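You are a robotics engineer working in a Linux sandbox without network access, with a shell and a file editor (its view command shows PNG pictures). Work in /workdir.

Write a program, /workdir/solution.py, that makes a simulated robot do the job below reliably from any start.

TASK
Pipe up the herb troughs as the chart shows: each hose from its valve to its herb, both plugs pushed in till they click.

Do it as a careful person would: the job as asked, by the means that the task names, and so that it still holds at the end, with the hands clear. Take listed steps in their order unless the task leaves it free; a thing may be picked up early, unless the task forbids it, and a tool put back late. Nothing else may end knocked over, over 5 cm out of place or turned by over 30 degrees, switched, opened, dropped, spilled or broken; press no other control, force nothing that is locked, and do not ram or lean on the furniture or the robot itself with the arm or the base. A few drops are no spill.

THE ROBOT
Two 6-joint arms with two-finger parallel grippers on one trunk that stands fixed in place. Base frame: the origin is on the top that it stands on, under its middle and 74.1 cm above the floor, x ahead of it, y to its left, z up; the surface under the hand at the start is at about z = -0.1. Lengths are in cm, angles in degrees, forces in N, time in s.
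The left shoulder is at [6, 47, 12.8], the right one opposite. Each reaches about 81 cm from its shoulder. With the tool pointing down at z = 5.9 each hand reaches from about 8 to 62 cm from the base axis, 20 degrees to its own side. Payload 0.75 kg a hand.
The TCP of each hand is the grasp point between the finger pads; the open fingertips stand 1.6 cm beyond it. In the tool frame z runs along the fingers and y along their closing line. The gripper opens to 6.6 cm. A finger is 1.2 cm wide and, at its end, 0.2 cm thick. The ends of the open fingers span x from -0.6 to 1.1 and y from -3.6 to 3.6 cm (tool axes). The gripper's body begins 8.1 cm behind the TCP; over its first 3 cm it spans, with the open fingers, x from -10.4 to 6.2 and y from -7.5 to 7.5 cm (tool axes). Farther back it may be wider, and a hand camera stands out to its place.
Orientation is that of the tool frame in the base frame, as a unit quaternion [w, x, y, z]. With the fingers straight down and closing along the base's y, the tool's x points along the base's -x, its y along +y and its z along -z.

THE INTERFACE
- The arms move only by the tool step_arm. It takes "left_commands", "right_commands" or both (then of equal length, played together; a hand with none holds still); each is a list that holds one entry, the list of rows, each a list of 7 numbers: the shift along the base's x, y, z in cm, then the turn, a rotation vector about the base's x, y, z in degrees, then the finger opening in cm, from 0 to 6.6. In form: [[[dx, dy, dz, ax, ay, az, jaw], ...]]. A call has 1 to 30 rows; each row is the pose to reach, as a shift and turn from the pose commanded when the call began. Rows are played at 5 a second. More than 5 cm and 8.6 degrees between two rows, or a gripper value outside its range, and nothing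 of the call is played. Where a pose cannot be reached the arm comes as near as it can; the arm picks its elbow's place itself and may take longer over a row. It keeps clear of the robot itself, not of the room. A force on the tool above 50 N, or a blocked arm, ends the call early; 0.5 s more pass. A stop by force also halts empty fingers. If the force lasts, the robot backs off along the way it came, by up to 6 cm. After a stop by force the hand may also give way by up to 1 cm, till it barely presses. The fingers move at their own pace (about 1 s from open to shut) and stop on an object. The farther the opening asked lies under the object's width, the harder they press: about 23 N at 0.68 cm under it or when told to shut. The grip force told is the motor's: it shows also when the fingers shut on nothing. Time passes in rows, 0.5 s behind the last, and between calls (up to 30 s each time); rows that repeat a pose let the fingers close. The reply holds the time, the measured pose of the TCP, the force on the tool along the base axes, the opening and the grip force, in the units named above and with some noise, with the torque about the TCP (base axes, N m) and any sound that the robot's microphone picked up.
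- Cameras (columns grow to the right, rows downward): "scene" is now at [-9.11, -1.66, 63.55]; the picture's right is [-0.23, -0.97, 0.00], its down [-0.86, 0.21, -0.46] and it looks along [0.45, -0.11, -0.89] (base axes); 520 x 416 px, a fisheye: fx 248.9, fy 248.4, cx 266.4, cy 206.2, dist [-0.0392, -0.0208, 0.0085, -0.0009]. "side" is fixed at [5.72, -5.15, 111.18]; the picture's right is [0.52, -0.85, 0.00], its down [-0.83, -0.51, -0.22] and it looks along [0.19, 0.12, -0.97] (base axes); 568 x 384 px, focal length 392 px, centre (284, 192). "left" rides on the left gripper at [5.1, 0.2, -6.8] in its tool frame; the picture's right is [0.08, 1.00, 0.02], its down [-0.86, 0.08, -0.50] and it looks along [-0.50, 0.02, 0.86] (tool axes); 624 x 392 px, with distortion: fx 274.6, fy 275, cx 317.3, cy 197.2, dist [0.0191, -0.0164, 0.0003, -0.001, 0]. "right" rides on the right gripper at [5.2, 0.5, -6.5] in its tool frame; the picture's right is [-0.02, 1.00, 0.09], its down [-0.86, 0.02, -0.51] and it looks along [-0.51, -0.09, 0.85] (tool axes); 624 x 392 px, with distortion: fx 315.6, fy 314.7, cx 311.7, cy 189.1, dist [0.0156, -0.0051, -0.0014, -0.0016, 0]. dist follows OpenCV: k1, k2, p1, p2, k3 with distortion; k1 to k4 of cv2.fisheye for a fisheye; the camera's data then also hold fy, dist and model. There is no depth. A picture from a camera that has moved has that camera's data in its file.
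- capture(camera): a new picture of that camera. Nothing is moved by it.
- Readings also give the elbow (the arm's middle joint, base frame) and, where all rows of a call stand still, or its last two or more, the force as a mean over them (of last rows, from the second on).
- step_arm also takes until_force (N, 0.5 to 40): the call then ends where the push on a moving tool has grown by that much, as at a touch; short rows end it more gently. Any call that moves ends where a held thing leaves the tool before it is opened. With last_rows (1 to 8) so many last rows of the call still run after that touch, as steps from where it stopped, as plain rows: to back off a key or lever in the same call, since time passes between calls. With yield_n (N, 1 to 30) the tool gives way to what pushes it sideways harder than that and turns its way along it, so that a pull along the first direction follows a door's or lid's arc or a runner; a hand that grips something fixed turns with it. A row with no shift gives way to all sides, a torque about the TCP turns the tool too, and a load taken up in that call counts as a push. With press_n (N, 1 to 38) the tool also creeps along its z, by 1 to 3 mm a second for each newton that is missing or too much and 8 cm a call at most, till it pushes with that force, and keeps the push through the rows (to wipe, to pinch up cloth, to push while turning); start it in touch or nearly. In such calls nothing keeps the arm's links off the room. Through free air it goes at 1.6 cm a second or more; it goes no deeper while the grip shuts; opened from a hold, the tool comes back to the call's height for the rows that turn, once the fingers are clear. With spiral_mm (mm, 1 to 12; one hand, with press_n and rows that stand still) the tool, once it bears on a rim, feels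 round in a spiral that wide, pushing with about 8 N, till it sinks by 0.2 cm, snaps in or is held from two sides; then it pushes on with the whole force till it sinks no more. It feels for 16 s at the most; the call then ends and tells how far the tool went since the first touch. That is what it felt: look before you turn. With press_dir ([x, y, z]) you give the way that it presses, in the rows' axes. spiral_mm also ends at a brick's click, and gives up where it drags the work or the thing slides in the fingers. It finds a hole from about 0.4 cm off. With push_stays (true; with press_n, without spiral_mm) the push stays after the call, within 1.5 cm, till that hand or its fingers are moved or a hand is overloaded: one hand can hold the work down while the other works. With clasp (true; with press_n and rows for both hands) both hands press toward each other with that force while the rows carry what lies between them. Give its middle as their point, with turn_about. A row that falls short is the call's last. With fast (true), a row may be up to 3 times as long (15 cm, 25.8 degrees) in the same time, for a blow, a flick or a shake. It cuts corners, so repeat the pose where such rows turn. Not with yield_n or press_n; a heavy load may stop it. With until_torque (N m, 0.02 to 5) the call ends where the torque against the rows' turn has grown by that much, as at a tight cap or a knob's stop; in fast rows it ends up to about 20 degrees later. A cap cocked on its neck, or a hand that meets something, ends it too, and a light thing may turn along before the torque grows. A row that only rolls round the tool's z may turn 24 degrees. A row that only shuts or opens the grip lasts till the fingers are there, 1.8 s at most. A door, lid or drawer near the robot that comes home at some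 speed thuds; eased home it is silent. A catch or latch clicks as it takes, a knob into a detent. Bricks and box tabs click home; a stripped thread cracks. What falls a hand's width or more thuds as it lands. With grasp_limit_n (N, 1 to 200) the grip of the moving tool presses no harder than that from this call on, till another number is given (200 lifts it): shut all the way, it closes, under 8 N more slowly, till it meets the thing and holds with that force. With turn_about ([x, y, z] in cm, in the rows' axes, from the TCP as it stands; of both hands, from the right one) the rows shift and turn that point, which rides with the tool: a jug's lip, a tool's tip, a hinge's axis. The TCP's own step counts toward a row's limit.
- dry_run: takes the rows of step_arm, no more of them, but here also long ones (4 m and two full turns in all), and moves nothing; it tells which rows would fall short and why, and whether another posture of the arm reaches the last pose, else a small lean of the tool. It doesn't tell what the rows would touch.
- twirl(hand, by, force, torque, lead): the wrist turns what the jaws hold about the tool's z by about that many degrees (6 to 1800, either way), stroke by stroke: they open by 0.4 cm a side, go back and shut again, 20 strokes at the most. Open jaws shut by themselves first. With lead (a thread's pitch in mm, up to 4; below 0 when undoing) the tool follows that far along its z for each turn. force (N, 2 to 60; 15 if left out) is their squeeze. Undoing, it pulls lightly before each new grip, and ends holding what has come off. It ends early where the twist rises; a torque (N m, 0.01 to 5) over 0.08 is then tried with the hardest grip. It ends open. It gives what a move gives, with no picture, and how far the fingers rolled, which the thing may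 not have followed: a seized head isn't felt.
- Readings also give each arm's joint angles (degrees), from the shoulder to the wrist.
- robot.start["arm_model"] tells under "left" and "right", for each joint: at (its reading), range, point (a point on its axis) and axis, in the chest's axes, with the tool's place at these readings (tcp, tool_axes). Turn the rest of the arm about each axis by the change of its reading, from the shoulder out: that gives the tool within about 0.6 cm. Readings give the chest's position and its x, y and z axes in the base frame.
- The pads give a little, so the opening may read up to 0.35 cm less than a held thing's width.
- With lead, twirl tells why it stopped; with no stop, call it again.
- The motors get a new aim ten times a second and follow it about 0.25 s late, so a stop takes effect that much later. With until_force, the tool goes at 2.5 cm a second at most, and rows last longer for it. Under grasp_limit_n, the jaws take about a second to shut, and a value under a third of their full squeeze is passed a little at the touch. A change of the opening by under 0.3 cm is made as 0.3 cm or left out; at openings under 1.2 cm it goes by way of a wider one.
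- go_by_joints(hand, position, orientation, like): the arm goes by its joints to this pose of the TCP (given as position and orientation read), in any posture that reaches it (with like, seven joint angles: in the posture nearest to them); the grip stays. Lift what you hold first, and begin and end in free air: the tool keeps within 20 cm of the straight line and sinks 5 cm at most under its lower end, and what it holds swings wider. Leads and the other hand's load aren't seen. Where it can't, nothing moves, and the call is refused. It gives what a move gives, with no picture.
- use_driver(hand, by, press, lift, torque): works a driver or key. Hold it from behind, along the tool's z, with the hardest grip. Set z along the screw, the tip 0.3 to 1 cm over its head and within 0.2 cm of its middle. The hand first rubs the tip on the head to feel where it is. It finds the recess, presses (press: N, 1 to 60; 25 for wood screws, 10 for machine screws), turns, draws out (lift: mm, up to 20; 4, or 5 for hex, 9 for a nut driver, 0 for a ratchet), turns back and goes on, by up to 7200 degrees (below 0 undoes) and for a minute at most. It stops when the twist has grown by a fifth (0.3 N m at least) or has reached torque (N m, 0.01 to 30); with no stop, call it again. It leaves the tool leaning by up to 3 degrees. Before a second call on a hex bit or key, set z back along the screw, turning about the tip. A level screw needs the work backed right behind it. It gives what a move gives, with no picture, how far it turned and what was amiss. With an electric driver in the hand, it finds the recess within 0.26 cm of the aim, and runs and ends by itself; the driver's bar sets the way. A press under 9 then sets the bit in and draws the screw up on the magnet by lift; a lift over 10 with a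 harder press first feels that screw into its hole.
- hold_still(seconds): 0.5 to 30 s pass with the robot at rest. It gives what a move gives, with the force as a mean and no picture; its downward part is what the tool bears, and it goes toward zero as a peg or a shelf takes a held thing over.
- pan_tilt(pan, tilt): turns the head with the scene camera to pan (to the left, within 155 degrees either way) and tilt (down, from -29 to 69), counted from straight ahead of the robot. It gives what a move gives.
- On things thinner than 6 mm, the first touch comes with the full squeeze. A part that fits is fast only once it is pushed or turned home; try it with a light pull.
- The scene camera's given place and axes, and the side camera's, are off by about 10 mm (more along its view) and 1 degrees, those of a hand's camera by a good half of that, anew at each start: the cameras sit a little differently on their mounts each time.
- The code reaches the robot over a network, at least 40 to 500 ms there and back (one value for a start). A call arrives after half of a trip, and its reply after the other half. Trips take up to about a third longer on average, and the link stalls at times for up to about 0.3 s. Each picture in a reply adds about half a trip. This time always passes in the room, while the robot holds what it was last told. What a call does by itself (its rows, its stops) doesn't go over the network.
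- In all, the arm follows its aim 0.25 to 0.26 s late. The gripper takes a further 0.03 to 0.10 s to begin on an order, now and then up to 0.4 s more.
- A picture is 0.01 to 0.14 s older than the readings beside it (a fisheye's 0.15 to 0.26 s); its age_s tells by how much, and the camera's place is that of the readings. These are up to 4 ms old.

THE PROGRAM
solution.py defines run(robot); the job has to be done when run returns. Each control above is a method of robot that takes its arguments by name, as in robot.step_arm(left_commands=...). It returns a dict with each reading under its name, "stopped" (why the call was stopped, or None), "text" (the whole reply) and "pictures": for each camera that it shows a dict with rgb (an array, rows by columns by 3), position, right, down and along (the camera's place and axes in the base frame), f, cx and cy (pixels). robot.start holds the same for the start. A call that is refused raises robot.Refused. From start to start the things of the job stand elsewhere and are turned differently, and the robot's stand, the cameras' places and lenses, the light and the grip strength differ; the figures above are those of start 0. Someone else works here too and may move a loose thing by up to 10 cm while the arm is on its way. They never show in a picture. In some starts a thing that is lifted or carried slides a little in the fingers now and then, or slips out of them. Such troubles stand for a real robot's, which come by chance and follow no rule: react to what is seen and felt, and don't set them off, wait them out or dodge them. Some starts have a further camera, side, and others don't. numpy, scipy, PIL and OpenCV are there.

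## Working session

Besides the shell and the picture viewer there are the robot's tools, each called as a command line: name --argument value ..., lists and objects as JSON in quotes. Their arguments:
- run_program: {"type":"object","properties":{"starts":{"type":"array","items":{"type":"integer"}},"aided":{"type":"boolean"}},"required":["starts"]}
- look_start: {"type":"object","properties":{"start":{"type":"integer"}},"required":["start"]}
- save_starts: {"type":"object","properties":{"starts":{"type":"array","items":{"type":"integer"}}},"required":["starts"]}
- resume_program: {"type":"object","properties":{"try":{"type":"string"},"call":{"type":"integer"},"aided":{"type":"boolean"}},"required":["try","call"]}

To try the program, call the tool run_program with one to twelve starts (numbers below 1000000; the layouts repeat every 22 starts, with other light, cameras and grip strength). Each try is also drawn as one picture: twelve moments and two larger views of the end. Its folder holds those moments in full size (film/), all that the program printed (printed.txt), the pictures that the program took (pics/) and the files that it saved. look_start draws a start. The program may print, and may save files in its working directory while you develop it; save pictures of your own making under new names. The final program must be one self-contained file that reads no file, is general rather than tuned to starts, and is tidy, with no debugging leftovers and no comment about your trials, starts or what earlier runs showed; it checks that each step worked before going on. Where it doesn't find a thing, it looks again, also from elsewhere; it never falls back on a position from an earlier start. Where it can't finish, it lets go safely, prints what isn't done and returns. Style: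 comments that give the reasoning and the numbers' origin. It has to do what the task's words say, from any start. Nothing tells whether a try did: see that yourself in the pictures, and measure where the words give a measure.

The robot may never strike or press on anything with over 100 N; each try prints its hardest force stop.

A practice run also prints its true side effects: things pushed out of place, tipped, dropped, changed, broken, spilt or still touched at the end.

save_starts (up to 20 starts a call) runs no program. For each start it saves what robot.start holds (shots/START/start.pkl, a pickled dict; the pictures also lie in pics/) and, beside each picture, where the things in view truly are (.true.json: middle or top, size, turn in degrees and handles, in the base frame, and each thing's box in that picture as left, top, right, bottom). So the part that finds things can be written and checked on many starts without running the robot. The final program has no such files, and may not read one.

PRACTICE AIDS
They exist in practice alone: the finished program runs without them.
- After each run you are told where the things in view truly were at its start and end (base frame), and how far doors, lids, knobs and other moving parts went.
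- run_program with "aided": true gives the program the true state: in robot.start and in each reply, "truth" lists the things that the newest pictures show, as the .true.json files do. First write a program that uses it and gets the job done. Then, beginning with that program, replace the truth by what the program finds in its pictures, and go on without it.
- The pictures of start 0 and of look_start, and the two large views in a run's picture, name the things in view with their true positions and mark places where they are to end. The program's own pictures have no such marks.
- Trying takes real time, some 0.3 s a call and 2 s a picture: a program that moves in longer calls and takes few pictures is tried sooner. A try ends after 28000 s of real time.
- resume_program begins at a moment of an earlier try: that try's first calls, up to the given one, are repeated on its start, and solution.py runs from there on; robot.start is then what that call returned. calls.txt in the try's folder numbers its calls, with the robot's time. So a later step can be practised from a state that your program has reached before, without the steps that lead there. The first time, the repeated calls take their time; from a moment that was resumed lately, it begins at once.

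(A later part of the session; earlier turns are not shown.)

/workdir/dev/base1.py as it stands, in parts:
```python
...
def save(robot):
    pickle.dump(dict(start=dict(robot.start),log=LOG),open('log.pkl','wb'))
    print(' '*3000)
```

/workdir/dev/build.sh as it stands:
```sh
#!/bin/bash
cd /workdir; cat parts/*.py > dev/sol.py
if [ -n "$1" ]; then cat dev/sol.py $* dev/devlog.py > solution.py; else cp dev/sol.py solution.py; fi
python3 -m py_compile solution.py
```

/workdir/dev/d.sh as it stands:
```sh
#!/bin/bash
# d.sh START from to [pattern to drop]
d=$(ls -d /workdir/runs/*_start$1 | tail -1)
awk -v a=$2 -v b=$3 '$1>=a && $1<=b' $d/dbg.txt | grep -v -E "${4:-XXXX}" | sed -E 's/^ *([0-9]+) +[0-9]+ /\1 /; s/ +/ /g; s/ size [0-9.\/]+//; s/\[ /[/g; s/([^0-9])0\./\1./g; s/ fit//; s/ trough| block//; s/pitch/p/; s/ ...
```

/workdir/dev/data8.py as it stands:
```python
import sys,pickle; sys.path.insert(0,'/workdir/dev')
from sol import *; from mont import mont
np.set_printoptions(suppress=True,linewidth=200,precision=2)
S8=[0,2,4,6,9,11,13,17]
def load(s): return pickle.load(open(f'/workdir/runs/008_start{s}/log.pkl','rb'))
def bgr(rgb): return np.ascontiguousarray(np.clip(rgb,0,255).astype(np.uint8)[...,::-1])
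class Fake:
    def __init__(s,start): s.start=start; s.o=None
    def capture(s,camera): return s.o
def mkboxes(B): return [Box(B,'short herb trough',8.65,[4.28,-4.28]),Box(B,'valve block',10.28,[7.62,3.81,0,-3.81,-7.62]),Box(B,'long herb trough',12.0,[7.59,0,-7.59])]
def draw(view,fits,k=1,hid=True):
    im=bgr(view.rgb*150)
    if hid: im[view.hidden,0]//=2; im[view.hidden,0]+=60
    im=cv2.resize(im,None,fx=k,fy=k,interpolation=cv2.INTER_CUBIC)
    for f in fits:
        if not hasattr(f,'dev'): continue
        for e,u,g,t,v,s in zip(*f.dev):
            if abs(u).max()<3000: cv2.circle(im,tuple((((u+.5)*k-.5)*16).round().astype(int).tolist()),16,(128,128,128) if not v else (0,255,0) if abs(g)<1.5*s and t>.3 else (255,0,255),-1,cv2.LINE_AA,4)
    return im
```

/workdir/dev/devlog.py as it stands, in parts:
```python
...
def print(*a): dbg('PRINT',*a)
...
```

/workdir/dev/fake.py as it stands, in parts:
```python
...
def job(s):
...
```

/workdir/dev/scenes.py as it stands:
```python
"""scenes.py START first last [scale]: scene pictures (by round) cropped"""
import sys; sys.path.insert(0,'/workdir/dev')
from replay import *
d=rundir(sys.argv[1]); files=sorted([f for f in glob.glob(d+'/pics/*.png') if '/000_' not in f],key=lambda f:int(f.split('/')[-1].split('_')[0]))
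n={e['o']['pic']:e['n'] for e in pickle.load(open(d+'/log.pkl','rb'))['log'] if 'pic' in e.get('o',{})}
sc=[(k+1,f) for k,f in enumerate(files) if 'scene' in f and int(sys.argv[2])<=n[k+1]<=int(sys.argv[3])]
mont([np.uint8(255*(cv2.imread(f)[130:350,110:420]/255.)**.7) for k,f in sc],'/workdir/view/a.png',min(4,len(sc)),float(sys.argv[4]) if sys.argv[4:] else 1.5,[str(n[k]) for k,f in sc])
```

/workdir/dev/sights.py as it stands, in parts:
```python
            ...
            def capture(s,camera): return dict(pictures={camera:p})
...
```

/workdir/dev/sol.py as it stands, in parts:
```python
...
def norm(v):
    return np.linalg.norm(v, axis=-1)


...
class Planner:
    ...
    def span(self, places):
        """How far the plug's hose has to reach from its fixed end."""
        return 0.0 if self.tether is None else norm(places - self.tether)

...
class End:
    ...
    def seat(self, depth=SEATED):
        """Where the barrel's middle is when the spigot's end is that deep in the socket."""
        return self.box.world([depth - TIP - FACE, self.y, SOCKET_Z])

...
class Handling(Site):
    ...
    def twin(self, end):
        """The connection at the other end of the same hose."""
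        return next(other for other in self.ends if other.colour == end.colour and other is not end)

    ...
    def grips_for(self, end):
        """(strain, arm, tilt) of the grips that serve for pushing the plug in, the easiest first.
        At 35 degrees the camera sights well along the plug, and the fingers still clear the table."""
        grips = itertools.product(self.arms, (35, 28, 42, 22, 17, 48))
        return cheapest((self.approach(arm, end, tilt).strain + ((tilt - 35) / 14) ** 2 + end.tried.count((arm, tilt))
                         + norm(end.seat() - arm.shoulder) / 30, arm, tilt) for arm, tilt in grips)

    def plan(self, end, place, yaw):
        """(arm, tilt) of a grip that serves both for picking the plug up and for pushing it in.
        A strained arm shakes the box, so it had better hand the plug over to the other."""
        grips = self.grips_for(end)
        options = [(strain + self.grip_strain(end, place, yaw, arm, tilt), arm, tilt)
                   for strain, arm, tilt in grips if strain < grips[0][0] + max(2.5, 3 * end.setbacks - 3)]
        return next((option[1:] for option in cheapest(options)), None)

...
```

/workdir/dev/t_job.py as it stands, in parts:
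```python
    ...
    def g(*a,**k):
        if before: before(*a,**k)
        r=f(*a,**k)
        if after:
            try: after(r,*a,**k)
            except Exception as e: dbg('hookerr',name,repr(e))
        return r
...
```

```bash
cd /workdir; dev/d.sh 99 0 1280 | grep -E "FETCH|PICK|LAY|CANDS|PULL|work_in ->|heard thud|CHECK|plug at" | grep -v "CHECK draw" | cut -c1-160
```

```text
48 CANDS p18 yv(37,-1,0) yl(37,-12,0) wv(33,2,0) wl(33,-8,0) bs(40,23,-40) bv(34,14,-40) rs(40,41,0) rv(36,32,0) ov(32,-20,-10) ol(27,-32,-20)
48 FETCH the white plug at the valve [33.46 2.36 -.01]
50 PICK left white [33.51 2.54 .86 .33 -.54] .00 35
63 CONNECT the white plug at the valve -3.81 [.05 . -4. 3. ]
100 work_in -> True
106 CANDS p39 yv(37,-1,0) yl(37,-12,0) wl(34,-9,-30) bs(40,23,-40) bv(35,14,-40) rs(40,40,-10) ov(32,-20,-10) ol(27,-32,-20) rv(36,32,0)
106 FETCH the white plug at the long [33.75 -9.03 -.05]
108 PICK right white [33.51 -8.62 .79 -31.14 -.37] .00 35
123 CONNECT the white plug at the long .00 [.13 10. -4. 3. ]
173 work_in -> True
179 CANDS p61 yv(37,-1,-170) yl(37,-12,0) bs(40,23,-40) bv(35,14,-40) ov(32,-20,-10) rs(40,41,0) ol(27,-32,-20) rv(36,32,0)
179 FETCH the blue plug at the short [39.97 23.29 -.03]
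181 PICK left blue [40.1 23.13 .6 -38.18 -.36] .00 28
194 CONNECT the blue plug at the short 4.28 [.2 10. -4. 3. ]
229 work_in -> True
235 CANDS p81 bv(35,14,-40) yv(37,-1,-170) rv(35,34,0) yl(37,-12,0) rs(40,40,-10) ov(32,-20,-10) ol(27,-32,-20)
235 FETCH the blue plug at the valve [34.87 13.9 -. ]
237 PICK left blue [34.73 14.15 .67 -34.78 -1.14] .00 28
250 CONNECT the blue plug at the valve .00 [. . -4. 3.]
280 work_in -> True
286 CANDS p99 yv(37,-1,-170) yl(37,-12,0) rv(34,31,60) rs(38,40,20) ov(32,-20,-10) ol(27,-32,-20)
286 FETCH the red plug at the valve [34.28 30.86 .02]
288 PICK left red [34.25 30.67 .77 51.86 -4.86] .00 35
305 CONNECT the red plug at the valve 7.62 [1.12 20. -4. 3. ]
338 work_in -> True
344 CANDS p120 yv(37,-1,-170) yl(37,-12,0) rs(39,39,50) ov(32,-20,-10) ol(27,-32,-20)
344 FETCH the red plug at the short [38.71 39.23 -.01]
346 PICK left red [38.55 39.07 .69 55.98 .53] .00 28
359 CONNECT the red plug at the short -4.28 [.11 10. -4. 3. ]
403 work_in -> True
409 CANDS p142 yv(37,-1,-170) yl(37,-12,0) ov(32,-20,-10) ol(27,-32,-20)
409 FETCH the yellow plug at the long [36.76 -11.88 .01]
411 PICK right yellow [36.73 -11.8 .66 -1.44 -1.29] .00 28
426 CONNECT the yellow plug at the long 7.59 [. . -4. 3.]
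460 work_in -> True
466 CANDS p162 yv(34,-10,60) ol(27,-32,-20) ov(32,-20,-10)
466 FETCH the yellow plug at the valve [33.66 -9.59 .02]
468 PICK right yellow [33.42 -9.82 .71 57.55 -.03] .00 20
481 LAY DOWN
491 heard thud
493 CANDS p169 ov(32,-20,-10) ol(27,-32,-20) yv(36,-20,-170)
493 FETCH the yellow plug at the valve [36.26 -19.99 .02]
495 PICK right yellow [36.1 -20.08 .71 12.73 -.05] .00 30
509 LAY DOWN
524 CANDS p176 ol(27,-32,-20) ov(32,-20,-10) yv(31,-10,40)
524 FETCH the yellow plug at the valve [30.64 -10.22 .02]
526 PICK right yellow [30.56 -10.19 .67 36.9 -3.46] .00 20
539 LAY DOWN
550 CANDS p183 ol(27,-32,-20) ov(32,-20,-10) yv(32,-11,40)
550 FETCH the yellow plug at the valve [31.94 -10.6 .03]
552 PICK right yellow [32.01 -10.6 .71 30.73 -4.7 ] .00 20
565 LAY DOWN
576 CANDS p190 ol(27,-32,-20) ov(32,-20,-10) yv(32,-11,30)
576 FETCH the yellow plug at the valve [32.27 -11.19 .04]
578 PICK right yellow [32.19 -10.95 .73 28.4 -4.49] .00 20
591 LAY DOWN
601 heard thud
603 CANDS p197 ov(32,-20,-10) ol(27,-33,-30) yv(32,-14,20)
603 FETCH the yellow plug at the valve [31.87 -14.03 .04]
605 PICK right yellow [31.93 -13.76 .72 20.83 -3.47] .00 20
618 LAY DOWN
628 heard thud
630 CANDS p204 ov(32,-20,-10) ol(27,-32,-20) yv(32,-13,20)
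630 FETCH the yellow plug at the valve [31.89 -13.17 .04]
632 PICK right yellow [31.8 -12.95 .69 20.12 -4.31] .00 20
647 LAY DOWN
659 CANDS p211 ol(27,-32,-20) ov(32,-20,-10) yv(32,-11,30)
659 FETCH the yellow plug at the valve [31.6 -11.13 .04]
661 PICK right yellow [31.77 -10.84 .71 26.3 -4.73] .00 20
674 LAY DOWN
685 CANDS p218 ol(27,-32,-20) ov(32,-20,-10) yv(32,-10,30)
685 FETCH the orange plug at the long [27.45 -32.44 .05]
687 PICK right orange [27.09 -32.63 .73 -23.56 1.37] .00 42
700 CONNECT the orange plug at the long -7.59 [.11 10. -4. 3. ]
744 work_in -> True
750 CANDS p238 ov(30,-20,110) yv(37,-15,40)
750 FETCH the orange plug at the valve [30.36 -20.01 .04]
752 PICK right orange [30.18 -19.65 .89 108.16 -3. ] 2.00 35
773 CONNECT the orange plug at the valve -7.62 [.44 20. -4. 3. ]
856 work_in -> True
862 CANDS p278 yv(38,-20,10)
862 FETCH the yellow plug at the valve [38.06 -19.95 .05]
864 PICK right yellow [38.05 -20.02 .71 10.73 1.01] .00 30
879 LAY DOWN
894 CANDS p285 yv(32,-11,20)
894 FETCH the yellow plug at the valve [31.92 -11.44 .05]
896 PICK right yellow [31.9 -11.27 .71 22.04 -1.26] .00 20
910 LAY DOWN
920 heard thud
922 CANDS p292 yv(31,-13,20)
922 FETCH the yellow plug at the valve [30.55 -13.02 .05]
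924 PICK right yellow [30.39 -12.96 .68 21.68 -.56] .00 20
941 LAY DOWN
952 heard thud
954 CANDS p301 yv(31,-10,20)
954 FETCH the yellow plug at the valve [30.94 -10.22 .06]
956 PICK right yellow [30.76 -10.1 .68 22.14 -.96] .00 20
970 LAY DOWN
982 CANDS p308 
982 FETCH the yellow plug at the valve None
982 CHECK search the yellow plug at the valve
1002 heard thud
1006 PICK right yellow [35.31 -14.66 .74 -9.61 -.78] .00 20
1020 LAY DOWN
1031 heard thud
1033 CANDS p320 yv(32,-13,10)
1033 FETCH the yellow plug at the valve [31.55 -12.54 .06]
1035 PICK right yellow [31.67 -12.31 .7 8.52 -1.47] .00 20
1048 LAY DOWN
1059 heard thud
1061 CANDS p327 yv(30,-13,20)
1061 FETCH the yellow plug at the valve [29.91 -12.67 .06]
1063 PICK right yellow [29.75 -12.74 .72 14.48 -1.58] .00 20
1079 LAY DOWN
1091 CANDS p335 yv(33,-11,10)
1091 FETCH the yellow plug at the valve [32.58 -10.91 .06]
1093 PICK right yellow [32.32 -10.8 .71 9.14 -1.61] .00 20
1106 LAY DOWN
1116 heard thud
1118 CANDS p342 yv(31,-11,20)
1118 FETCH the yellow plug at the valve [30.93 -10.77 .06]
1120 PICK right yellow [30.97 -10.63 .73 14.12 -1.75] .00 20
1135 LAY DOWN
1147 CANDS p349 
1147 FETCH the yellow plug at the valve None
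1147 CHECK search the yellow plug at the valve
1167 heard thud
1171 PICK right yellow [34.55 -14.73 .7 -10.44 -.16] .00 20
1188 LAY DOWN
1201 CANDS p363 yv(30,-11,20)
1201 FETCH the yellow plug at the valve [29.95 -11.26 .06]
1203 PICK right yellow [29.84 -11.29 .69 14.5 -1.59] .00 20
1216 LAY DOWN
1228 CANDS p370 yv(30,-11,20)
1228 FETCH the yellow plug at the valve [30.28 -11. .06]
1230 PICK right yellow [30.2 -11.01 .72 12.33 -1.72] .00 20
1243 LAY DOWN
1257 DEPTH the orange plug at the long 1.08
1259 DEPTH the white plug at the long 1.05
1261 DEPTH the yellow plug at the long 1.09
1265 DEPTH the orange plug at the valve 1.08
1267 DEPTH the white plug at the valve 1.01
1269 DEPTH the blue plug at the valve 1.05
1271 DEPTH the red plug at the valve 1.05
1273 DEPTH the red plug at the short 1.03
1275 DEPTH the blue plug at the short 1.06
1278 PRINT Not done: the yellow plug at the valve
```

```bash
cd /workdir; dev/d.sh 99 460 605 "Plug ok|shut|gripped" | cut -c1-160; python3 dev/scenes.py 99 140 200 1.0
```

```text
460 p161 long ok .89/38 z.2 err [-.45 -.15 .02 .2 ]
460 sight [.95 .02 .01] true [.83 .08 .03] y 1 p 1
460 work_in -> True
466 CANDS p162 yv(34,-10,60) ol(27,-32,-20) ov(32,-20,-10)
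466 FETCH the yellow plug at the valve [33.66 -9.59 .02]
468 WAY yellow p163 [. . . .]
468 PICK right yellow [33.42 -9.82 .71 57.55 -.03] .00 20
481 LAY DOWN
491 heard thud
493 CANDS p169 ov(32,-20,-10) ol(27,-32,-20) yv(36,-20,-170)
493 FETCH the yellow plug at the valve [36.26 -19.99 .02]
495 WAY yellow p170 [. . . 1.]
495 PICK right yellow [36.1 -20.08 .71 12.73 -.05] .00 30
509 LAY DOWN
524 CANDS p176 ol(27,-32,-20) ov(32,-20,-10) yv(31,-10,40)
524 FETCH the yellow plug at the valve [30.64 -10.22 .02]
526 WAY yellow p177 [. . . .]
526 PICK right yellow [30.56 -10.19 .67 36.9 -3.46] .00 20
539 LAY DOWN
550 CANDS p183 ol(27,-32,-20) ov(32,-20,-10) yv(32,-11,40)
550 FETCH the yellow plug at the valve [31.94 -10.6 .03]
552 WAY yellow p184 [. . . .]
552 PICK right yellow [32.01 -10.6 .71 30.73 -4.7 ] .00 20
565 LAY DOWN
576 CANDS p190 ol(27,-32,-20) ov(32,-20,-10) yv(32,-11,30)
576 FETCH the yellow plug at the valve [32.27 -11.19 .04]
578 WAY yellow p191 [. . . .]
578 PICK right yellow [32.19 -10.95 .73 28.4 -4.49] .00 20
591 LAY DOWN
601 heard thud
603 CANDS p197 ov(32,-20,-10) ol(27,-33,-30) yv(32,-14,20)
603 FETCH the yellow plug at the valve [31.87 -14.03 .04]
605 WAY yellow p198 [. . . .]
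605 PICK right yellow [31.93 -13.76 .72 20.83 -3.47] .00 20
```

View /workdir/view/a.png

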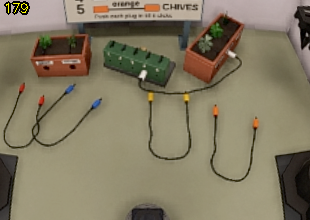

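```bash
cd /workdir; python3 dev/scenes.py 99 405 605 1.5
```

```text
(no output)
```

View /workdir/view/a.png

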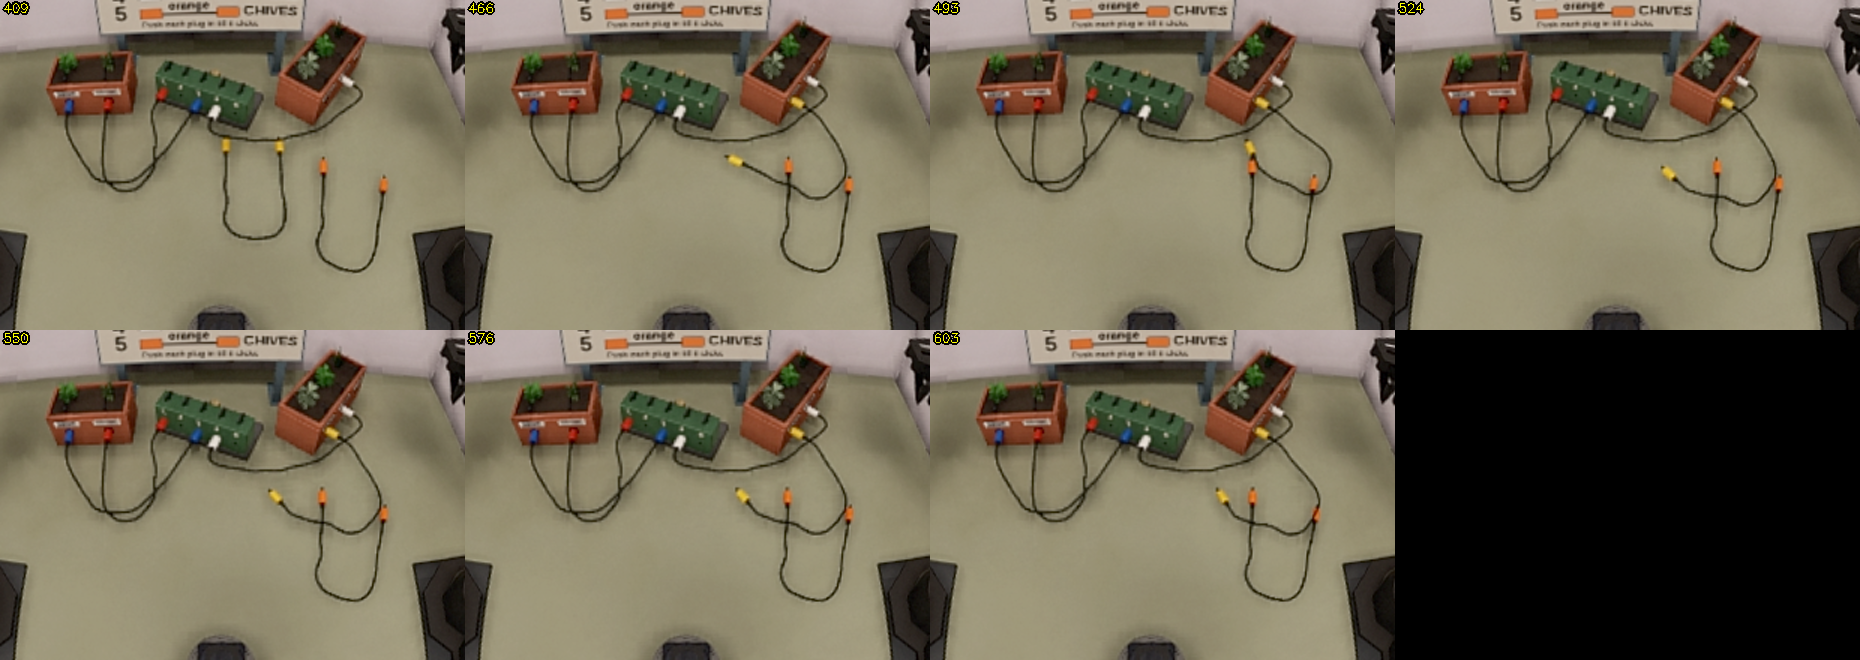

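```bash
cd /workdir; cat dev/o_j.py | head -30; python3 dev/o_j.py 049_start99 478 525 right | cut -c1-200
```

```text
"""o_j.py RUNDIR a b arm: joints, elbow, force per call"""
import sys,pickle,glob,numpy as np
np.set_printoptions(suppress=True,linewidth=200,precision=1)
d=glob.glob('/workdir/runs/'+sys.argv[1])[0]; a,b=int(sys.argv[2]),int(sys.argv[3]); n=sys.argv[4]
for e in pickle.load(open(d+'/log.pkl','rb'))['log']:
    if a<=e['n']<=b and 'o' in e and n+'_position' in e['o'] and e['call']!='capture':
        o=e['o']; rows=e['kw'].get(n+'_commands',[[]])[0]
        print(e['n'],len(rows),np.array(o[n+'_position']),np.array(o[n+'_joint angles'])[[0,1,3,4,5,6]],'el',np.array(o[n+'_elbow']),'F',np.array(o[n+'_contact_force']).round(0),(o.get('stopped') or '')[30:80],[k for k in o if 'reach' in k])
478 4 [33.5 -9.3  1.2] [ 54.   22.1 105.   -0.3  35.7  -4.8] el [ 15.9 -33.4  38.4] F [-4. -5.  4.]  []
479 6 [33.4 -9.3  3.7] [ 54.1  19.4 103.7  -0.4  39.9  -4.8] el [ 15.1 -34.4  39.1] F [ 1. -0. -6.]  []
481 4 [33.4 -9.4  8.1] [ 54.1  15.2 100.7  -0.7  46.9  -4.4] el [ 14.  -36.   40.2] F [ 0.  0. -7.]  []
482 5 [31.4 -7.6  8.2] [ 60.4  15.8  99.9 -10.4  47.4  24.7] el [ 12.9 -34.9  40.1] F [ -4. -10.  -0.]  []
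483 5 [29.3 -5.6  8.1] [ 66.7  18.5  96.1 -18.5  52.6  51.7] el [ 12.  -33.1  39.4] F [ -3. -11.  -1.]  []
484 5 [27.3 -3.7  8.2] [ 71.9  22.6  89.8 -23.1  60.5  75.3] el [ 11.3 -30.8  38.2] F [ -3. -10.  -0.]  []
485 5 [25.3 -2.   8.2] [ 75.9  27.9  81.5 -24.3  69.9  94.6] el [ 10.7 -28.3  36.5] F [ -2. -12.  -1.]  []
486 5 [30.1 -3.   4.1] [ 69.9  31.9  83.  -24.9  62.7  91.6] el [ 13.2 -27.4  35.1] F [0. 2. 4.]  []
487 5 [30.1 -2.9  1.2] [ 69.8  34.4  84.6 -25.9  58.8  93.4] el [ 13.5 -26.5  34.2] F [1. 1. 4.]  []
488 3 [30.2 -2.9  1.2] [ 69.8  34.4  84.6 -25.9  58.8  93.4] el [ 13.6 -26.5  34.2] F [-2. -3.  4.]  []
489 4 [30.2 -3.   1.1] [ 69.8  34.6  84.6 -26.1  58.9  93.8] el [ 13.6 -26.4  34.1] F [-0. -2.  1.]  []
490 4 [28.8 -2.6  4.9] [ 71.6  31.   83.  -25.   64.1  93.2] el [ 12.5 -27.5  35.5] F [ 1.  0. -6.]  []
491 18 [ 32.5 -38.1  28.3] [ 22.8 -21.5 102.   -6.   88.8  21.9] el [  1.  -49.1  42.9] F [ 2.  1. -6.]  []
492 0 [ 32.5 -38.2  28.4] [ 22.6 -21.5 101.9  -5.9  88.9  21.8] el [  1.  -49.1  42.9] F [ 1.  2. -4.]  []
494 10 [ 35.6 -19.9  12.9] [43.6  9.7 96.7 -2.2 72.5 42.9] el [ 13.9 -39.4  41.4] F [-6. -7. -2.]  []
496 8 [ 32.  -20.3   9.3] [ 56.5  -3.6 127.6 -35.3  37.   66.1] el [  8.2 -43.6  43.1] F [ 6.  7. -1.]  []
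498 7 [ 34.3 -19.4   5.1] [ 53.6   5.2 126.2 -39.8  30.2  69.8] el [ 11.1 -40.   42.1] F [-6. -6.  2.]  []
500 4 [ 35.3 -19.4   2.9] [ 51.9   9.  126.2 -42.6  26.   71.9] el [ 12.5 -38.7  41.5] F [-5. -6.  2.]  []
502 4 [ 35.4 -19.4   2.8] [ 51.9   9.5 126.1 -44.5  25.9  73.9] el [ 12.7 -38.5  41.4] F [-3. -5.  3.]  []
503 4 [ 35.3 -19.2   2.7] [ 52.1   9.7 126.  -43.5  26.   73.3] el [ 12.7 -38.4  41.4] F [-4. -6.  0.]  []
504 6 [ 35.8 -19.1   1.1] [ 51.4  12.6 125.6 -46.7  23.9  76.4] el [ 13.7 -37.4  40.8] F [-8. -6.  6.]  []
506 4 [ 35.9 -19.2   1.1] [ 51.2  12.6 125.5 -46.6  24.   76. ] el [ 13.7 -37.4  40.8] F [-4. -6.  4.]  []
507 6 [ 36.  -19.4   3.6] [ 51.2   9.  124.4 -40.5  27.8  69.4] el [ 12.6 -38.7  41.5] F [ 1. -0. -7.]  []
509 4 [ 36.  -19.3   8.2] [ 51.3   3.3 121.1 -32.1  35.   59.5] el [ 10.8 -41.   42.4] F [ 3.  4. -4.]  []
510 3 [ 34.5 -17.    8.2] [ 56.6   5.2 118.8 -35.3  38.9  69.1] el [ 10.8 -39.8  42.1] F [-5. -8. -0.]  []
511 3 [ 32.8 -14.6   8.2] [ 61.8   7.9 115.2 -37.1  43.8  78.3] el [ 10.7 -38.2  41.7] F [-3. -9. -1.]  []
512 3 [ 31.3 -12.3   8.2] [ 66.2  11.1 110.7 -37.2  49.   84.5] el [ 10.7 -36.4  41.1] F [-3. -9.  0.]  []
513 3 [ 29.6 -10.    8.2] [ 70.3  14.4 106.  -37.4  53.7  90.6] el [ 10.5 -34.5  40.4] F [ -2. -10.   1.]  []
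514 3 [28.  -7.6  8.1] [ 73.9  18.3 100.3 -36.7  58.8  95.5] el [ 10.2 -32.5  39.4] F [ -1. -10.  -0.]  []
515 3 [26.4 -5.4  8. ] [ 76.9  22.4  94.  -35.8  63.9  99.6] el [  9.8 -30.5  38.3] F [ -1. -11.  -1.]  []
516 3 [25. -3.  8.] [ 79.6  26.9  86.7 -34.8  69.4 103.1] el [  9.4 -28.4  36.9] F [ -2. -12.  -1.]  []
517 5 [29.8 -4.1  4. ] [ 73.4  30.5  89.1 -37.3  61.3 102.5] el [ 11.8 -27.5  35.6] F [-1.  2.  4.]  []
518 5 [29.9 -4.   1.2] [ 73.3  33.4  89.9 -38.3  58.2 104.7] el [ 12.2 -26.4  34.6] F [0. 2. 3.]  []
519 3 [29.9 -4.   1.1] [ 73.3  33.5  89.9 -38.3  58.2 104.7] el [ 12.2 -26.4  34.5] F [-2. -6.  4.]  []
520 4 [29.9 -4.   1.1] [ 73.3  33.5  89.9 -38.5  58.2 104.7] el [ 12.2 -26.4  34.5] F [-1. -4.  3.]  []
521 4 [27.9 -3.5  4.7] [ 75.9  30.   88.2 -36.4  63.9 103.7] el [ 10.9 -27.4  35.8] F [ 1.  4. -4.]  []
522 17 [ 32.7 -38.1  28.3] [ 22.6 -21.  101.6  -5.8  88.9  21.3] el [  1.2 -49.   42.9] F [ 2.  1. -4.]  []
523 0 [ 32.7 -38.1  28.3] [ 22.6 -21.  101.6  -5.8  88.9  21.3] el [  1.2 -49.   42.9] F [ 2.  3. -4.]  []
525 13 [29.7 -9.8 13.1] [58.4 17.  85.9 -2.1 75.9 57.5] el [ 13.6 -34.7  39.7] F [-5. -9. -2.]  []
```

```bash
cd /workdir; cat parts/50_plan.py; grep -n "def tow" -A32 parts/20_arm.py
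```

```text
# ---------------------------------------------------------------------------
# Choosing postures and ways that keep clear of the room
# ---------------------------------------------------------------------------
# Balls (x, y, z, radius; tool frame) that cover the nearly shut fingers, and the
# hand: the fingers' rail, motor, camera, the bracket opposite it, and the wrist.
FINGERS = np.array([[x * front, y * side, z, r] for front in (1, -1) for side in (1, -1) for x, y, z, r in
                    [(0.2, 1.1, 1.1, 0.5), (0.5, 1.5, -0.7, 0.8), (0.8, 2.0, -2.4, 1.15),
                     (1.0, 2.5, -4.4, 1.6), (1.0, 3.0, -6.4, 2.0)]])
HAND = np.array([[0, 5.3, -9, 2.9], [0, -5.3, -9, 2.9], [0, 0, -11, 3.5], [5.3, 0, -7.6, 1.7],
                 [-6.5, 0, -11.5, 2.7], [-9.5, 0, -12, 3.0], [0, 0, -15, 3.5], [0, 0, -19, 4.3]])
PADDING = 0.4                           # by about so much the hand's balls are too large
MARGIN = 1.2                            # things that the hand's camera doesn't measure are known no better
CARRY = 3.0                             # a carried plug's height above the sockets


def backed(p, rot, by=4.0):
    """A hand's pose, drawn back along its fingers."""
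    return p - by * rot[:, 2], rot


def plug_axes(yaw, pitch, roll):
    return turn([0, 0, yaw]) @ turn([0, -pitch, 0]) @ turn([roll, 0, 0])


def grip_pose(place, yaw, tilt, roll=0.0, pitch=0.0):
    """The hand's pose for a plug. The fingertips reach down to half a millimetre
    above its underside, and the pads cross it a little ahead of its middle,
    which leaves the spigot less leverage to tip it in the grip."""
    sin, cos = np.sin(np.radians(tilt)), np.cos(np.radians(tilt))
    height = FINGER_END * cos + max(0.6 * sin, -0.4 * sin) - BODY_R + 0.05
    axes = plug_axes(yaw, pitch, roll)
    return place + axes @ [0.15 - height * sin / cos, 0, height], axes @ attitude(0, tilt)


class Planner:
    """Rates postures, and finds ways between them."""

    def __init__(self, boxes, chart, plug):
        self.boxes, self.chart, self.plug = boxes, chart, plug
        self.tether = None      # where the plug's hose is fixed, if its other end is connected

    def without(self, box):
        return Planner(box.others, self.chart, self.plug)

    def obstacles(self):
        """Origins, axes, lower and upper corners of the blocks to keep out of."""
        origin, axes = self.chart.frame()
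        level = origin, turn([0, 0, yaw_of(axes[:, 0])])
        # The chart stands in the middle of a niche 122 cm wide, on two feet.
        blocks = [((origin, axes), cuboid([-0.3, 30], 22 * SIGNS, [-0.7, 31])),
                  (level, cuboid([14, 40], [-70, 70], [-20, 90])),
                  ((np.zeros(3), np.eye(3)), cuboid([-12, 5], [-5, 5], [-5, 75]))]      # the robot's post
        for side in (1, -1):
            blocks += [(level, cuboid([-90, 40], [60 * side, 90 * side], [-20, 90])),
                       (level, cuboid([-1.5, 14], [16 * side, 18.5 * side], [-20, -11]))]
        for box in self.boxes:
            # Behind a plug that is in, the hose is still stiff where it begins to droop.
            plugs = [cuboid([-FACE - length, -FACE], y + radius * SIGNS, SOCKET_Z - droop + radius * SIGNS)
                     for y in box.filled for length, radius, droop in ((3.4, 0.6, 0), (6, 0.3, 0.5))]
            blocks += [((box.frame()[0], turn([0, 0, box.yaw])), part * box.belief.size) for part in box.bulk + plugs]
        return [np.array(column) for column in zip(*[(*frame, c.min(axis=0), c.max(axis=0)) for frame, c in blocks])]

    def gaps(self, points):
        origins, axes, low, high = self.obstacles()
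        local = np.einsum("nbi,bij->nbj", points[:, None] - origins, axes)
        return norm(local - np.clip(local, low, high)).min(axis=1)

    def span(self, places):
        """How far the plug's hose has to reach from its fixed end."""
        return 0.0 if self.tether is None else norm(places - self.tether)

    def clearance(self, arm, track, margin=0.0, load=()):
        """The least room, less the margin, that the fingers with their load
        (more balls) have along a track, and that the rest of the arm has."""
        balls, centres = np.vstack([*load, FINGERS, HAND]), []
        for q in track:
            tcp, tool, joints, _ = arm.chain.links(q)
            centres.append(np.vstack([tcp + balls[:, :3] @ tool.T, np.linspace(joints[4], joints[2], 6)]))
        centres, hand = np.array(centres), slice(len(balls) - len(HAND), len(balls))
        gaps = self.gaps(centres.reshape(-1, 3)).reshape(len(track), -1) - np.reshape(margin, (-1, 1))
        # The robot keeps the hand out of a drum round the arm's foot (sounded with dry_run).
        aside, above = norm(centres[:, hand, :2] - arm.chain.points[0, :2]), centres[:, hand, 2]
        drum = np.hypot(np.maximum(aside - 13, 0), np.maximum(above - 11.5, 0))
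        gaps[:, hand] = np.min([gaps[:, hand], drum, above - arm.belief.table], axis=0)
        room = gaps.min(axis=0) - np.r_[balls[:, 3], np.full(5, 3.5), 6.0]      # forearm and elbow
        return room[:hand.start].min(), room[hand.start:].min()

    def strain(self, arm, track, margin):
        """0 for easy postures, a few units for awkward ones, inf for impossible ones."""
        if not arm.chain.allows(track, 6):
            return np.inf
        fingers, hand = self.clearance(arm, track, margin)
        stretch = max(map(arm.chain.stretch, track))
        if fingers < 0 or hand < -PADDING or stretch > 59.7:
            return np.inf
        straight_wrist = ramp(abs(track[:, 4]).min(), 22, 4)    # there its rolling joints must spin
        return (2 * ramp(hand, 1.5, 0) + 2 * ramp(hand, 0, -PADDING) + 2 * ramp(stretch, 56, 60)
                + 4 * straight_wrist ** 2 + ramp(abs(track[:, 3]).max(), 100, 170))

    def rate(self, arm, poses, margin=MARGIN):
        """The strain of a short run of poses, in the posture with the wrist bent down."""
        shoulder, (p, rot) = arm.chain.points[0], poses[0]
        swing = wrap(yaw_of(p - 20 * rot[:, 2] - shoulder) - yaw_of(arm.chain.tcp - shoulder))
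        q = arm.chain.at + [swing * arm.chain.axes[0, 2], 0, 0, 0, 0, 0]
        lead_in = arm.chain.follow(q, between([arm.chain.pose(q), poses[0]], 15, 25))
        if lead_in is None:
            return np.inf
        return self.strain(arm, arm.chain.follow(wrap(lead_in[-1]), poses), margin)

    def route(self, arm, goal):
        """Poses to pass on the way to the goal: none if the straight line is
        free, else the shortest detour. Height counts double, since lifting a
        plug drags its hose about. None if there is no way."""
        (p0, r0), (p1, r1) = arm.pose(), goal
        halfway = turn(turn_of(r1 @ r0.T) / 2) @ r0
        middles = (p0 + p1) / 2 + cuboid([6, 0, -6, -12, -20], [-16, -8, 0, 8, 16], [0, 6, 13])
        detour = norm(middles - p0) + norm(middles - p1) + middles[:, 2]
        middles = middles[np.argsort(detour)]
        high = [np.r_[p[:2], max(p[2], 22.0)] for p in (p0, p1)]
        options = [[], *([(middle, halfway)] for middle in middles), [(p0 + 6 * UP, r0), (p1 + 6 * UP, r1)],
                   [(high[0], r0), (high[1], r1)]]
        # The wrist may have to turn the long way round.
        options += [[(high[0], r0), ((high[0] + high[1]) / 2, attitude(yaw, 0)), (high[1], r1)] for yaw in (0, 90, -90)]
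        load = ()
        if self.plug.arm is arm:
            load = np.c_[(self.plug.world(cuboid([-2, 0.7, 2], [0], [0])) - p0) @ r0, [0.4, 0.7, 0.2]]
            # No detour may draw the hose taut; the shortest is 40 cm long, and bends at both ends.
            leash = max(self.span(p0), self.span(p1), 31) + 1
            options = [via for via in options if all(self.span(p) < leash for p, _ in via)]
        ways = []
        for via in options:
            poses = between([(p0, r0), *via, goal], 3.0, 6.0)
            track = arm.chain.follow(arm.q, poses)
            if not arm.chain.allows(track, 5) or abs(np.diff([arm.q, *track], axis=0)).max() > 35:
                continue
            # A moving arm strays by a centimetre or two. The first step is
            # excused: the hand may start close to something.
            first = int(len(track) > 1)
            stray = [0.25 * max(min(norm(p - p0) - 3, norm(p - p1)), 0) for p, _ in poses[first:]]
            for margin in (0.0, 0.6, 1.4, 2.9):
                fingers, hand = self.clearance(arm, track[first:], np.minimum(stray, margin), load)
                if fingers < 0 or hand < -PADDING:
                    break
                ways.append((margin, via))
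            else:
                return via
        return max(ways, key=lambda way: way[0], default=(0, None))[1]

    def go(self, arm, goal):
        via = self.route(arm, goal)
        if via is None:
            raise Setback(f"the {arm.name} arm finds no free way")
        arm.move(*goal, via=via)

    def back_off(self, arm):
        """Makes the small turn of the joints that gains the most room and height."""
        def gain(step):
            return np.minimum(self.clearance(arm, [arm.q + step]), 4).sum() + 0.5 * arm.chain.pose(arm.q + step)[0][2]

        steps = itertools.product(*[(0, -3, 3)] * 3, [0], (0, -6, 6), [0])
        step = max((step for step in steps if arm.chain.allows(arm.q_read + step, 0)), key=gain, default=0)
        arm.command([arm.chain.pose(arm.q_read + step)])


230:    def tow(self, poses, step, most, push=None):
231-        """Goes through the poses in steps, but turns back where a hose holds the fingers
232-        with over most N: it would drag a box along. A free move reads up to 2 N, seldom
233-        more, so a second reading has to agree. Tells whether it got through."""
234-        steps = [self.pose(), *between([self.pose(), *poses], step, 30)]
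235-        for before, pose in zip(steps, steps[1:]):
236-            way = unit(pose[0] - before[0]) * [1, 1, 0]
237-            if all(self.move(*pose, push=push) @ way > most for _ in range(2)):
238-                self.move(*before, push=GENTLY)
239-                return False
240-        return True
241-
242-    def settle(self, p, rot):
243-        """Goes to a pose, and corrects till it is within a millimetre."""
244-        for _ in range(3):
245-            at, axes = self.pose()
246-            if norm(at - p) < 0.1 and norm(turn_of(axes @ rot.T)) < 1.5:
247-                break
248-            self.move(p, rot, pace=0.3)
249-            if norm(self.pose()[0] - p) > 0.9:      # a free arm misses by 0.6 cm at most
250-                raise Setback("something is in the hand's way")
251-
252-    def set_jaw(self, jaw):
253-        if jaw != self.jaw:
254-            self.jaw = jaw
255-            self.command([], rest=4)
256-
257-    @contextlib.contextmanager
258-    def opened(self, jaw):
259-        """Has the fingers at another opening than the usual one for a while."""
260-        try:
261-            yield self.set_jaw(jaw)
262-        finally:
```

```bash
cd /workdir; grep -n "^JAW" parts/*.py; sed -n 486,493p runs/049_start99/calls.txt | cut -c1-200; cat > solution.py <<'E'
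def run(robot):
    def show(r):
        print([(t) for t in r.get("truth", []) if "yellow" in str(t)][:3])
    r = robot.step_arm(right_commands=[[[0,0,0,0,0,0,2.6]]*4])
    show(robot.capture(camera="right"))
    r = robot.step_arm(right_commands=[[[-0.35*k,0.1*k,0.95*k,0,0,0,2.6] for k in (1,2,3,4)]])
    show(robot.capture(camera="right"))
    show(robot.capture(camera="scene"))
    r = robot.step_arm(right_commands=[[[0.2*k,-2*k,1.3*k,0,0,0,2.6] for k in (1,2,3)]])
    show(robot.capture(camera="right"))
    show(robot.capture(camera="scene"))
E
```

```text
parts/10_base.py:29:JAW_OPEN, JAW = 6.6, 2.4            # JAW: 5 mm beside the barrel; wider jaws scoop up hoses
486 849.9 s step_arm
487 851.5 s step_arm
488 852.7 s step_arm
489 854.3 s step_arm
490 855.7 s step_arm
491 860.0 s step_arm
492 860.8 s go_by_joints
493 861.0 s capture
```

resume_program --try "049_start99" --call 488

```text
start 99: the program ran to its end; ended at 858 s after 8 calls; force stops 0; side effects: none; picture: runs/050_start99/film.png
truly, at the start (base frame, cm): drip hose with red plugs middle [26.7, 37.5, -0.3]; red hose plug middle [40.4, 40.6, -0.1], turned -96.0 degrees; red hose plug middle [35.5, 32.1, 0.0], turned -90.0 degrees; drip hose with blue plugs middle [28.0, 25.9, -0.3]; blue hose plug middle [40.2, 23.5, -0.1], turned -127.0 degrees; blue hose plug middle [34.9, 14.5, -0.1], turned -126.0 degrees; drip hose with yellow plugs middle [25.3, -6.2, -0.5]; yellow hose plug middle [37.2, -1.2, -0.1], turned -91.0 degrees; yellow hose plug middle [37.0, -11.6, -0.1], turned -91.0 degrees; drip hose with white plugs middle [21.4, -2.9, -0.3]; white hose plug middle [33.6, 2.7, -0.1], turned -89.0 degrees; white hose plug middle [32.8, -8.2, -0.1], turned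 -87.0 degrees; drip hose with orange plugs middle [18.4, -22.9, -0.5]; orange hose plug middle [32.1, -19.8, -0.1], turned -97.0 degrees; orange hose plug middle [27.4, -31.8, -0.1], turned -107.0 degrees; valve block middle [49.7, 2.1, 4.0], turned -114.0 degrees
truly, at the end (base frame, cm): drip hose with red plugs middle [34.8, 17.1, 1.6]; red hose plug middle [44.5, 22.7, 3.9], turned -88.0 degrees; red hose plug middle [47.3, 11.7, 3.8], turned -112.0 degrees; drip hose with blue plugs middle [34.4, 19.0, 1.5]; blue hose plug middle [44.3, 31.4, 3.8], turned -87.0 degrees; blue hose plug middle [44.1, 4.6, 3.8], turned -115.0 degrees; drip hose with yellow plugs middle [30.0, -23.0, 2.3]; yellow hose plug middle [30.0, -9.2, 6.2], turned -66.0 degrees; yellow hose plug middle [45.1, -23.0, 3.8], turned -39.0 degrees; drip hose with white plugs middle [40.7, -15.0, 2.1]; white hose plug middle [42.5, 1.0, 3.8], turned -112.0 degrees; white hose plug middle [51.3, -27.7, 3.8], turned -40.0 degrees; drip hose with orange plugs middle [18.4, -22.9, -0.5]; orange hose plug middle [32.1, -19.9, -0.1], turned -97.0 degrees; orange hose plug middle [27.4, -31.8, -0.1], turned -107.0 degrees; valve block middle [49.7, 2.1, 4.0], turned -114.0 degrees
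[]
[]
[]
[]
[]
```

```bash
cd /workdir; ls runs/050_start99/pics | grep png; python3 - <<'E'
from PIL import Image
import glob
fs=sorted(glob.glob('runs/050_start99/pics/*right.png'))[-3:]
ims=[Image.open(f) for f in fs]
W=sum(i.width for i in ims); o=Image.new('RGB',(W,ims[0].height)); x=0
for i in ims: o.paste(i,(x,0)); x+=i.width
o.save('view/a.png')
E
```

```text
541_right.png
543_right.png
544_scene.png
546_right.png
547_scene.png
```

View /workdir/view/a.png

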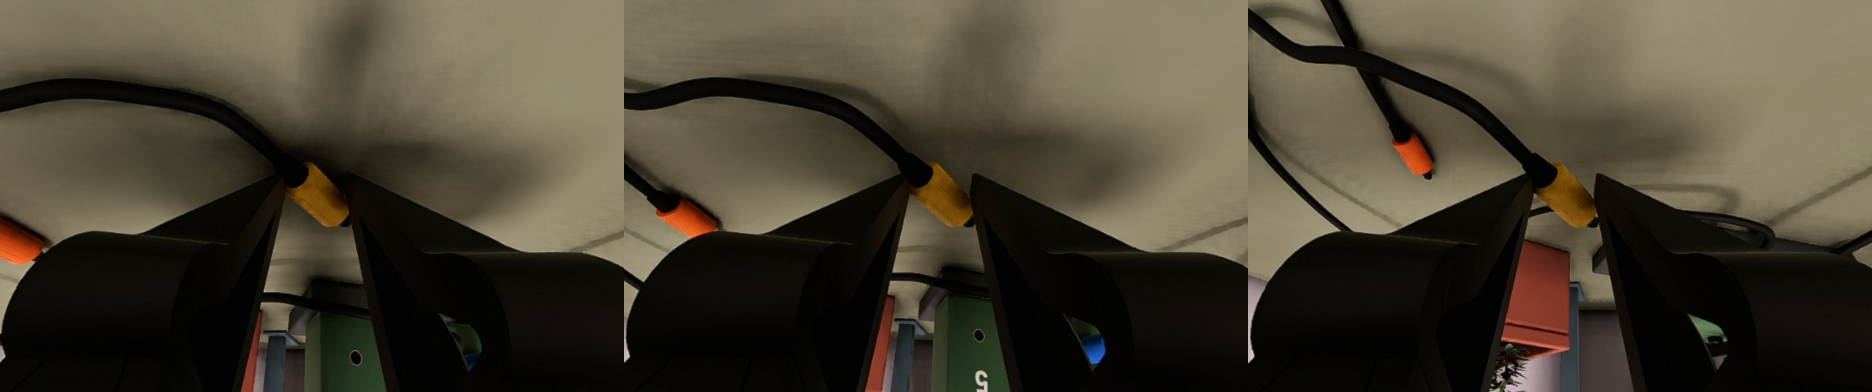

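```bash
cd /workdir; dev/build.sh; cat dev/fake.py; cat > dev/o_take.py <<'E'
from fake import *
import numpy as np
j=job(11)
e=[e for e in j.ends if e.colour=='yellow' and e.box is j.block][0]
for o in j.ends:
    if o is not e and o.colour!='orange': o.filled=True
print(e.seat(), e.box.yaw, [(round(g[0],1),g[1].name,g[2]) for g in j.grips_for(e)])
j.planner.tether=j.twin(e).seat(-5); print(j.planner.tether, j.planner.span(e.seat(-5)))
for x in (24,30,36):
  for y in (-9,-6,-3,0,3,6):
    p=np.array([x,y,j.belief.table+0.7])
    print(x,y,'span %.0f'%j.planner.span(p),'d %.0f'%np.linalg.norm(p-j.arms[0].shoulder),''.join('#' if j.plan(e,p,yaw) else '.' for yaw in range(-60,121,15)))
E
cd dev; python3 o_take.py
```

```text
import sys,time,glob,os; sys.path.insert(0,'/workdir/dev')
from data8 import *
def layouts():
    f='/workdir/dev/layouts.pkl'; LY=pickle.load(open(f,'rb')) if os.path.exists(f) else {}
    for d in sorted(glob.glob('/workdir/runs/*_start*')):
        s=int(d.split('start')[-1])%22
        if s in LY or int(d.split('/')[-1][:3])<21 or not os.path.exists(d+'/log.pkl'): continue
        B={}
        for e in pickle.load(open(d+'/log.pkl','rb'))['log'][:50]:
            for t in e.get('o',{}).get('truth',[]):
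                if t['name'] in('short herb trough','long herb trough','valve block'): B[t['name'][0]]=(t['centre'],wrap(t['yaw']+90),t['size'])
        if len(B)==3: LY[s]=B
    pickle.dump(LY,open(f,'wb')); return LY
LY=layouts()
CH={0:(53.9,2.5),2:(60,0),3:(60.9,1.4),4:(58.6,1.9),5:(59,-1.2),6:(61.6,-2.2),7:(61.5,5.4),8:(59.1,3.8),9:(62,-1.5),10:(61.9,1.8),11:(56.9,1.2),13:(49.6,4.5),14:(59.5,0),15:(54.8,2.6),16:(56.7,4.6),17:(61.2,3),18:(57.6,11),20:(56.4,-2.8),21:(60,-3.3)}
def job(s):
    rb=Fake(pickle.load(open(f'/workdir/shots/{s}/start.pkl','rb'))); J=Job(rb); L=LY[s%22]; b=J.belief
    for box in J.boxes: c,y,size=L[box.name[0]]; b.x[box.pose]=[c[0],c[1],y]
    b.x[b.room]=[-.4,L['l'][2][0]/24.]
    b.x[J.chart.pose]=[*CH.get(s%22,(57.5,0)),12.6,0]
    l,sh,v=J.boxes
    J.ends=[End(c,v,y) for c,y in zip(COLOURS,v.sockets)]+[End(c,*e) for c,e in zip(COLOURS,[(sh,-4.28),(l,7.59),(sh,4.28),(l,0.),(l,-7.59)])]
    return J
[45.67  8.17  4.31] -24.0 [(np.float64(3.2), 'left', 35), (np.float64(3.4), 'left', 28), (np.float64(3.4), 'left', 42), (np.float64(4.0), 'left', 22), (np.float64(4.1), 'left', 48), (np.float64(4.3), 'left', 17)]
[ 41.46 -27.72   4.31] 38.36721186095264
24 -9 span 26 d 60 #####........
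24 -6 span 28 d 57 ######.......
24 -3 span 31 d 55 #######......
24 0 span 33 d 52 #########....
24 3 span 36 d 49 ###########..
24 6 span 38 d 46 ###########..
30 -9 span 22 d 62 #####........
30 -6 span 25 d 60 ######.......
30 -3 span 28 d 57 #######......
30 0 span 30 d 54 ########.....
30 3 span 33 d 52 #########....
30 6 span 36 d 49 ############.
36 -9 span 20 d 65 #####........
36 -6 span 23 d 62 #####........
36 -3 span 26 d 60 ######.......
36 0 span 29 d 57 ..#####......
36 3 span 31 d 55 #######......
36 6 span 34 d 52 #######......
```

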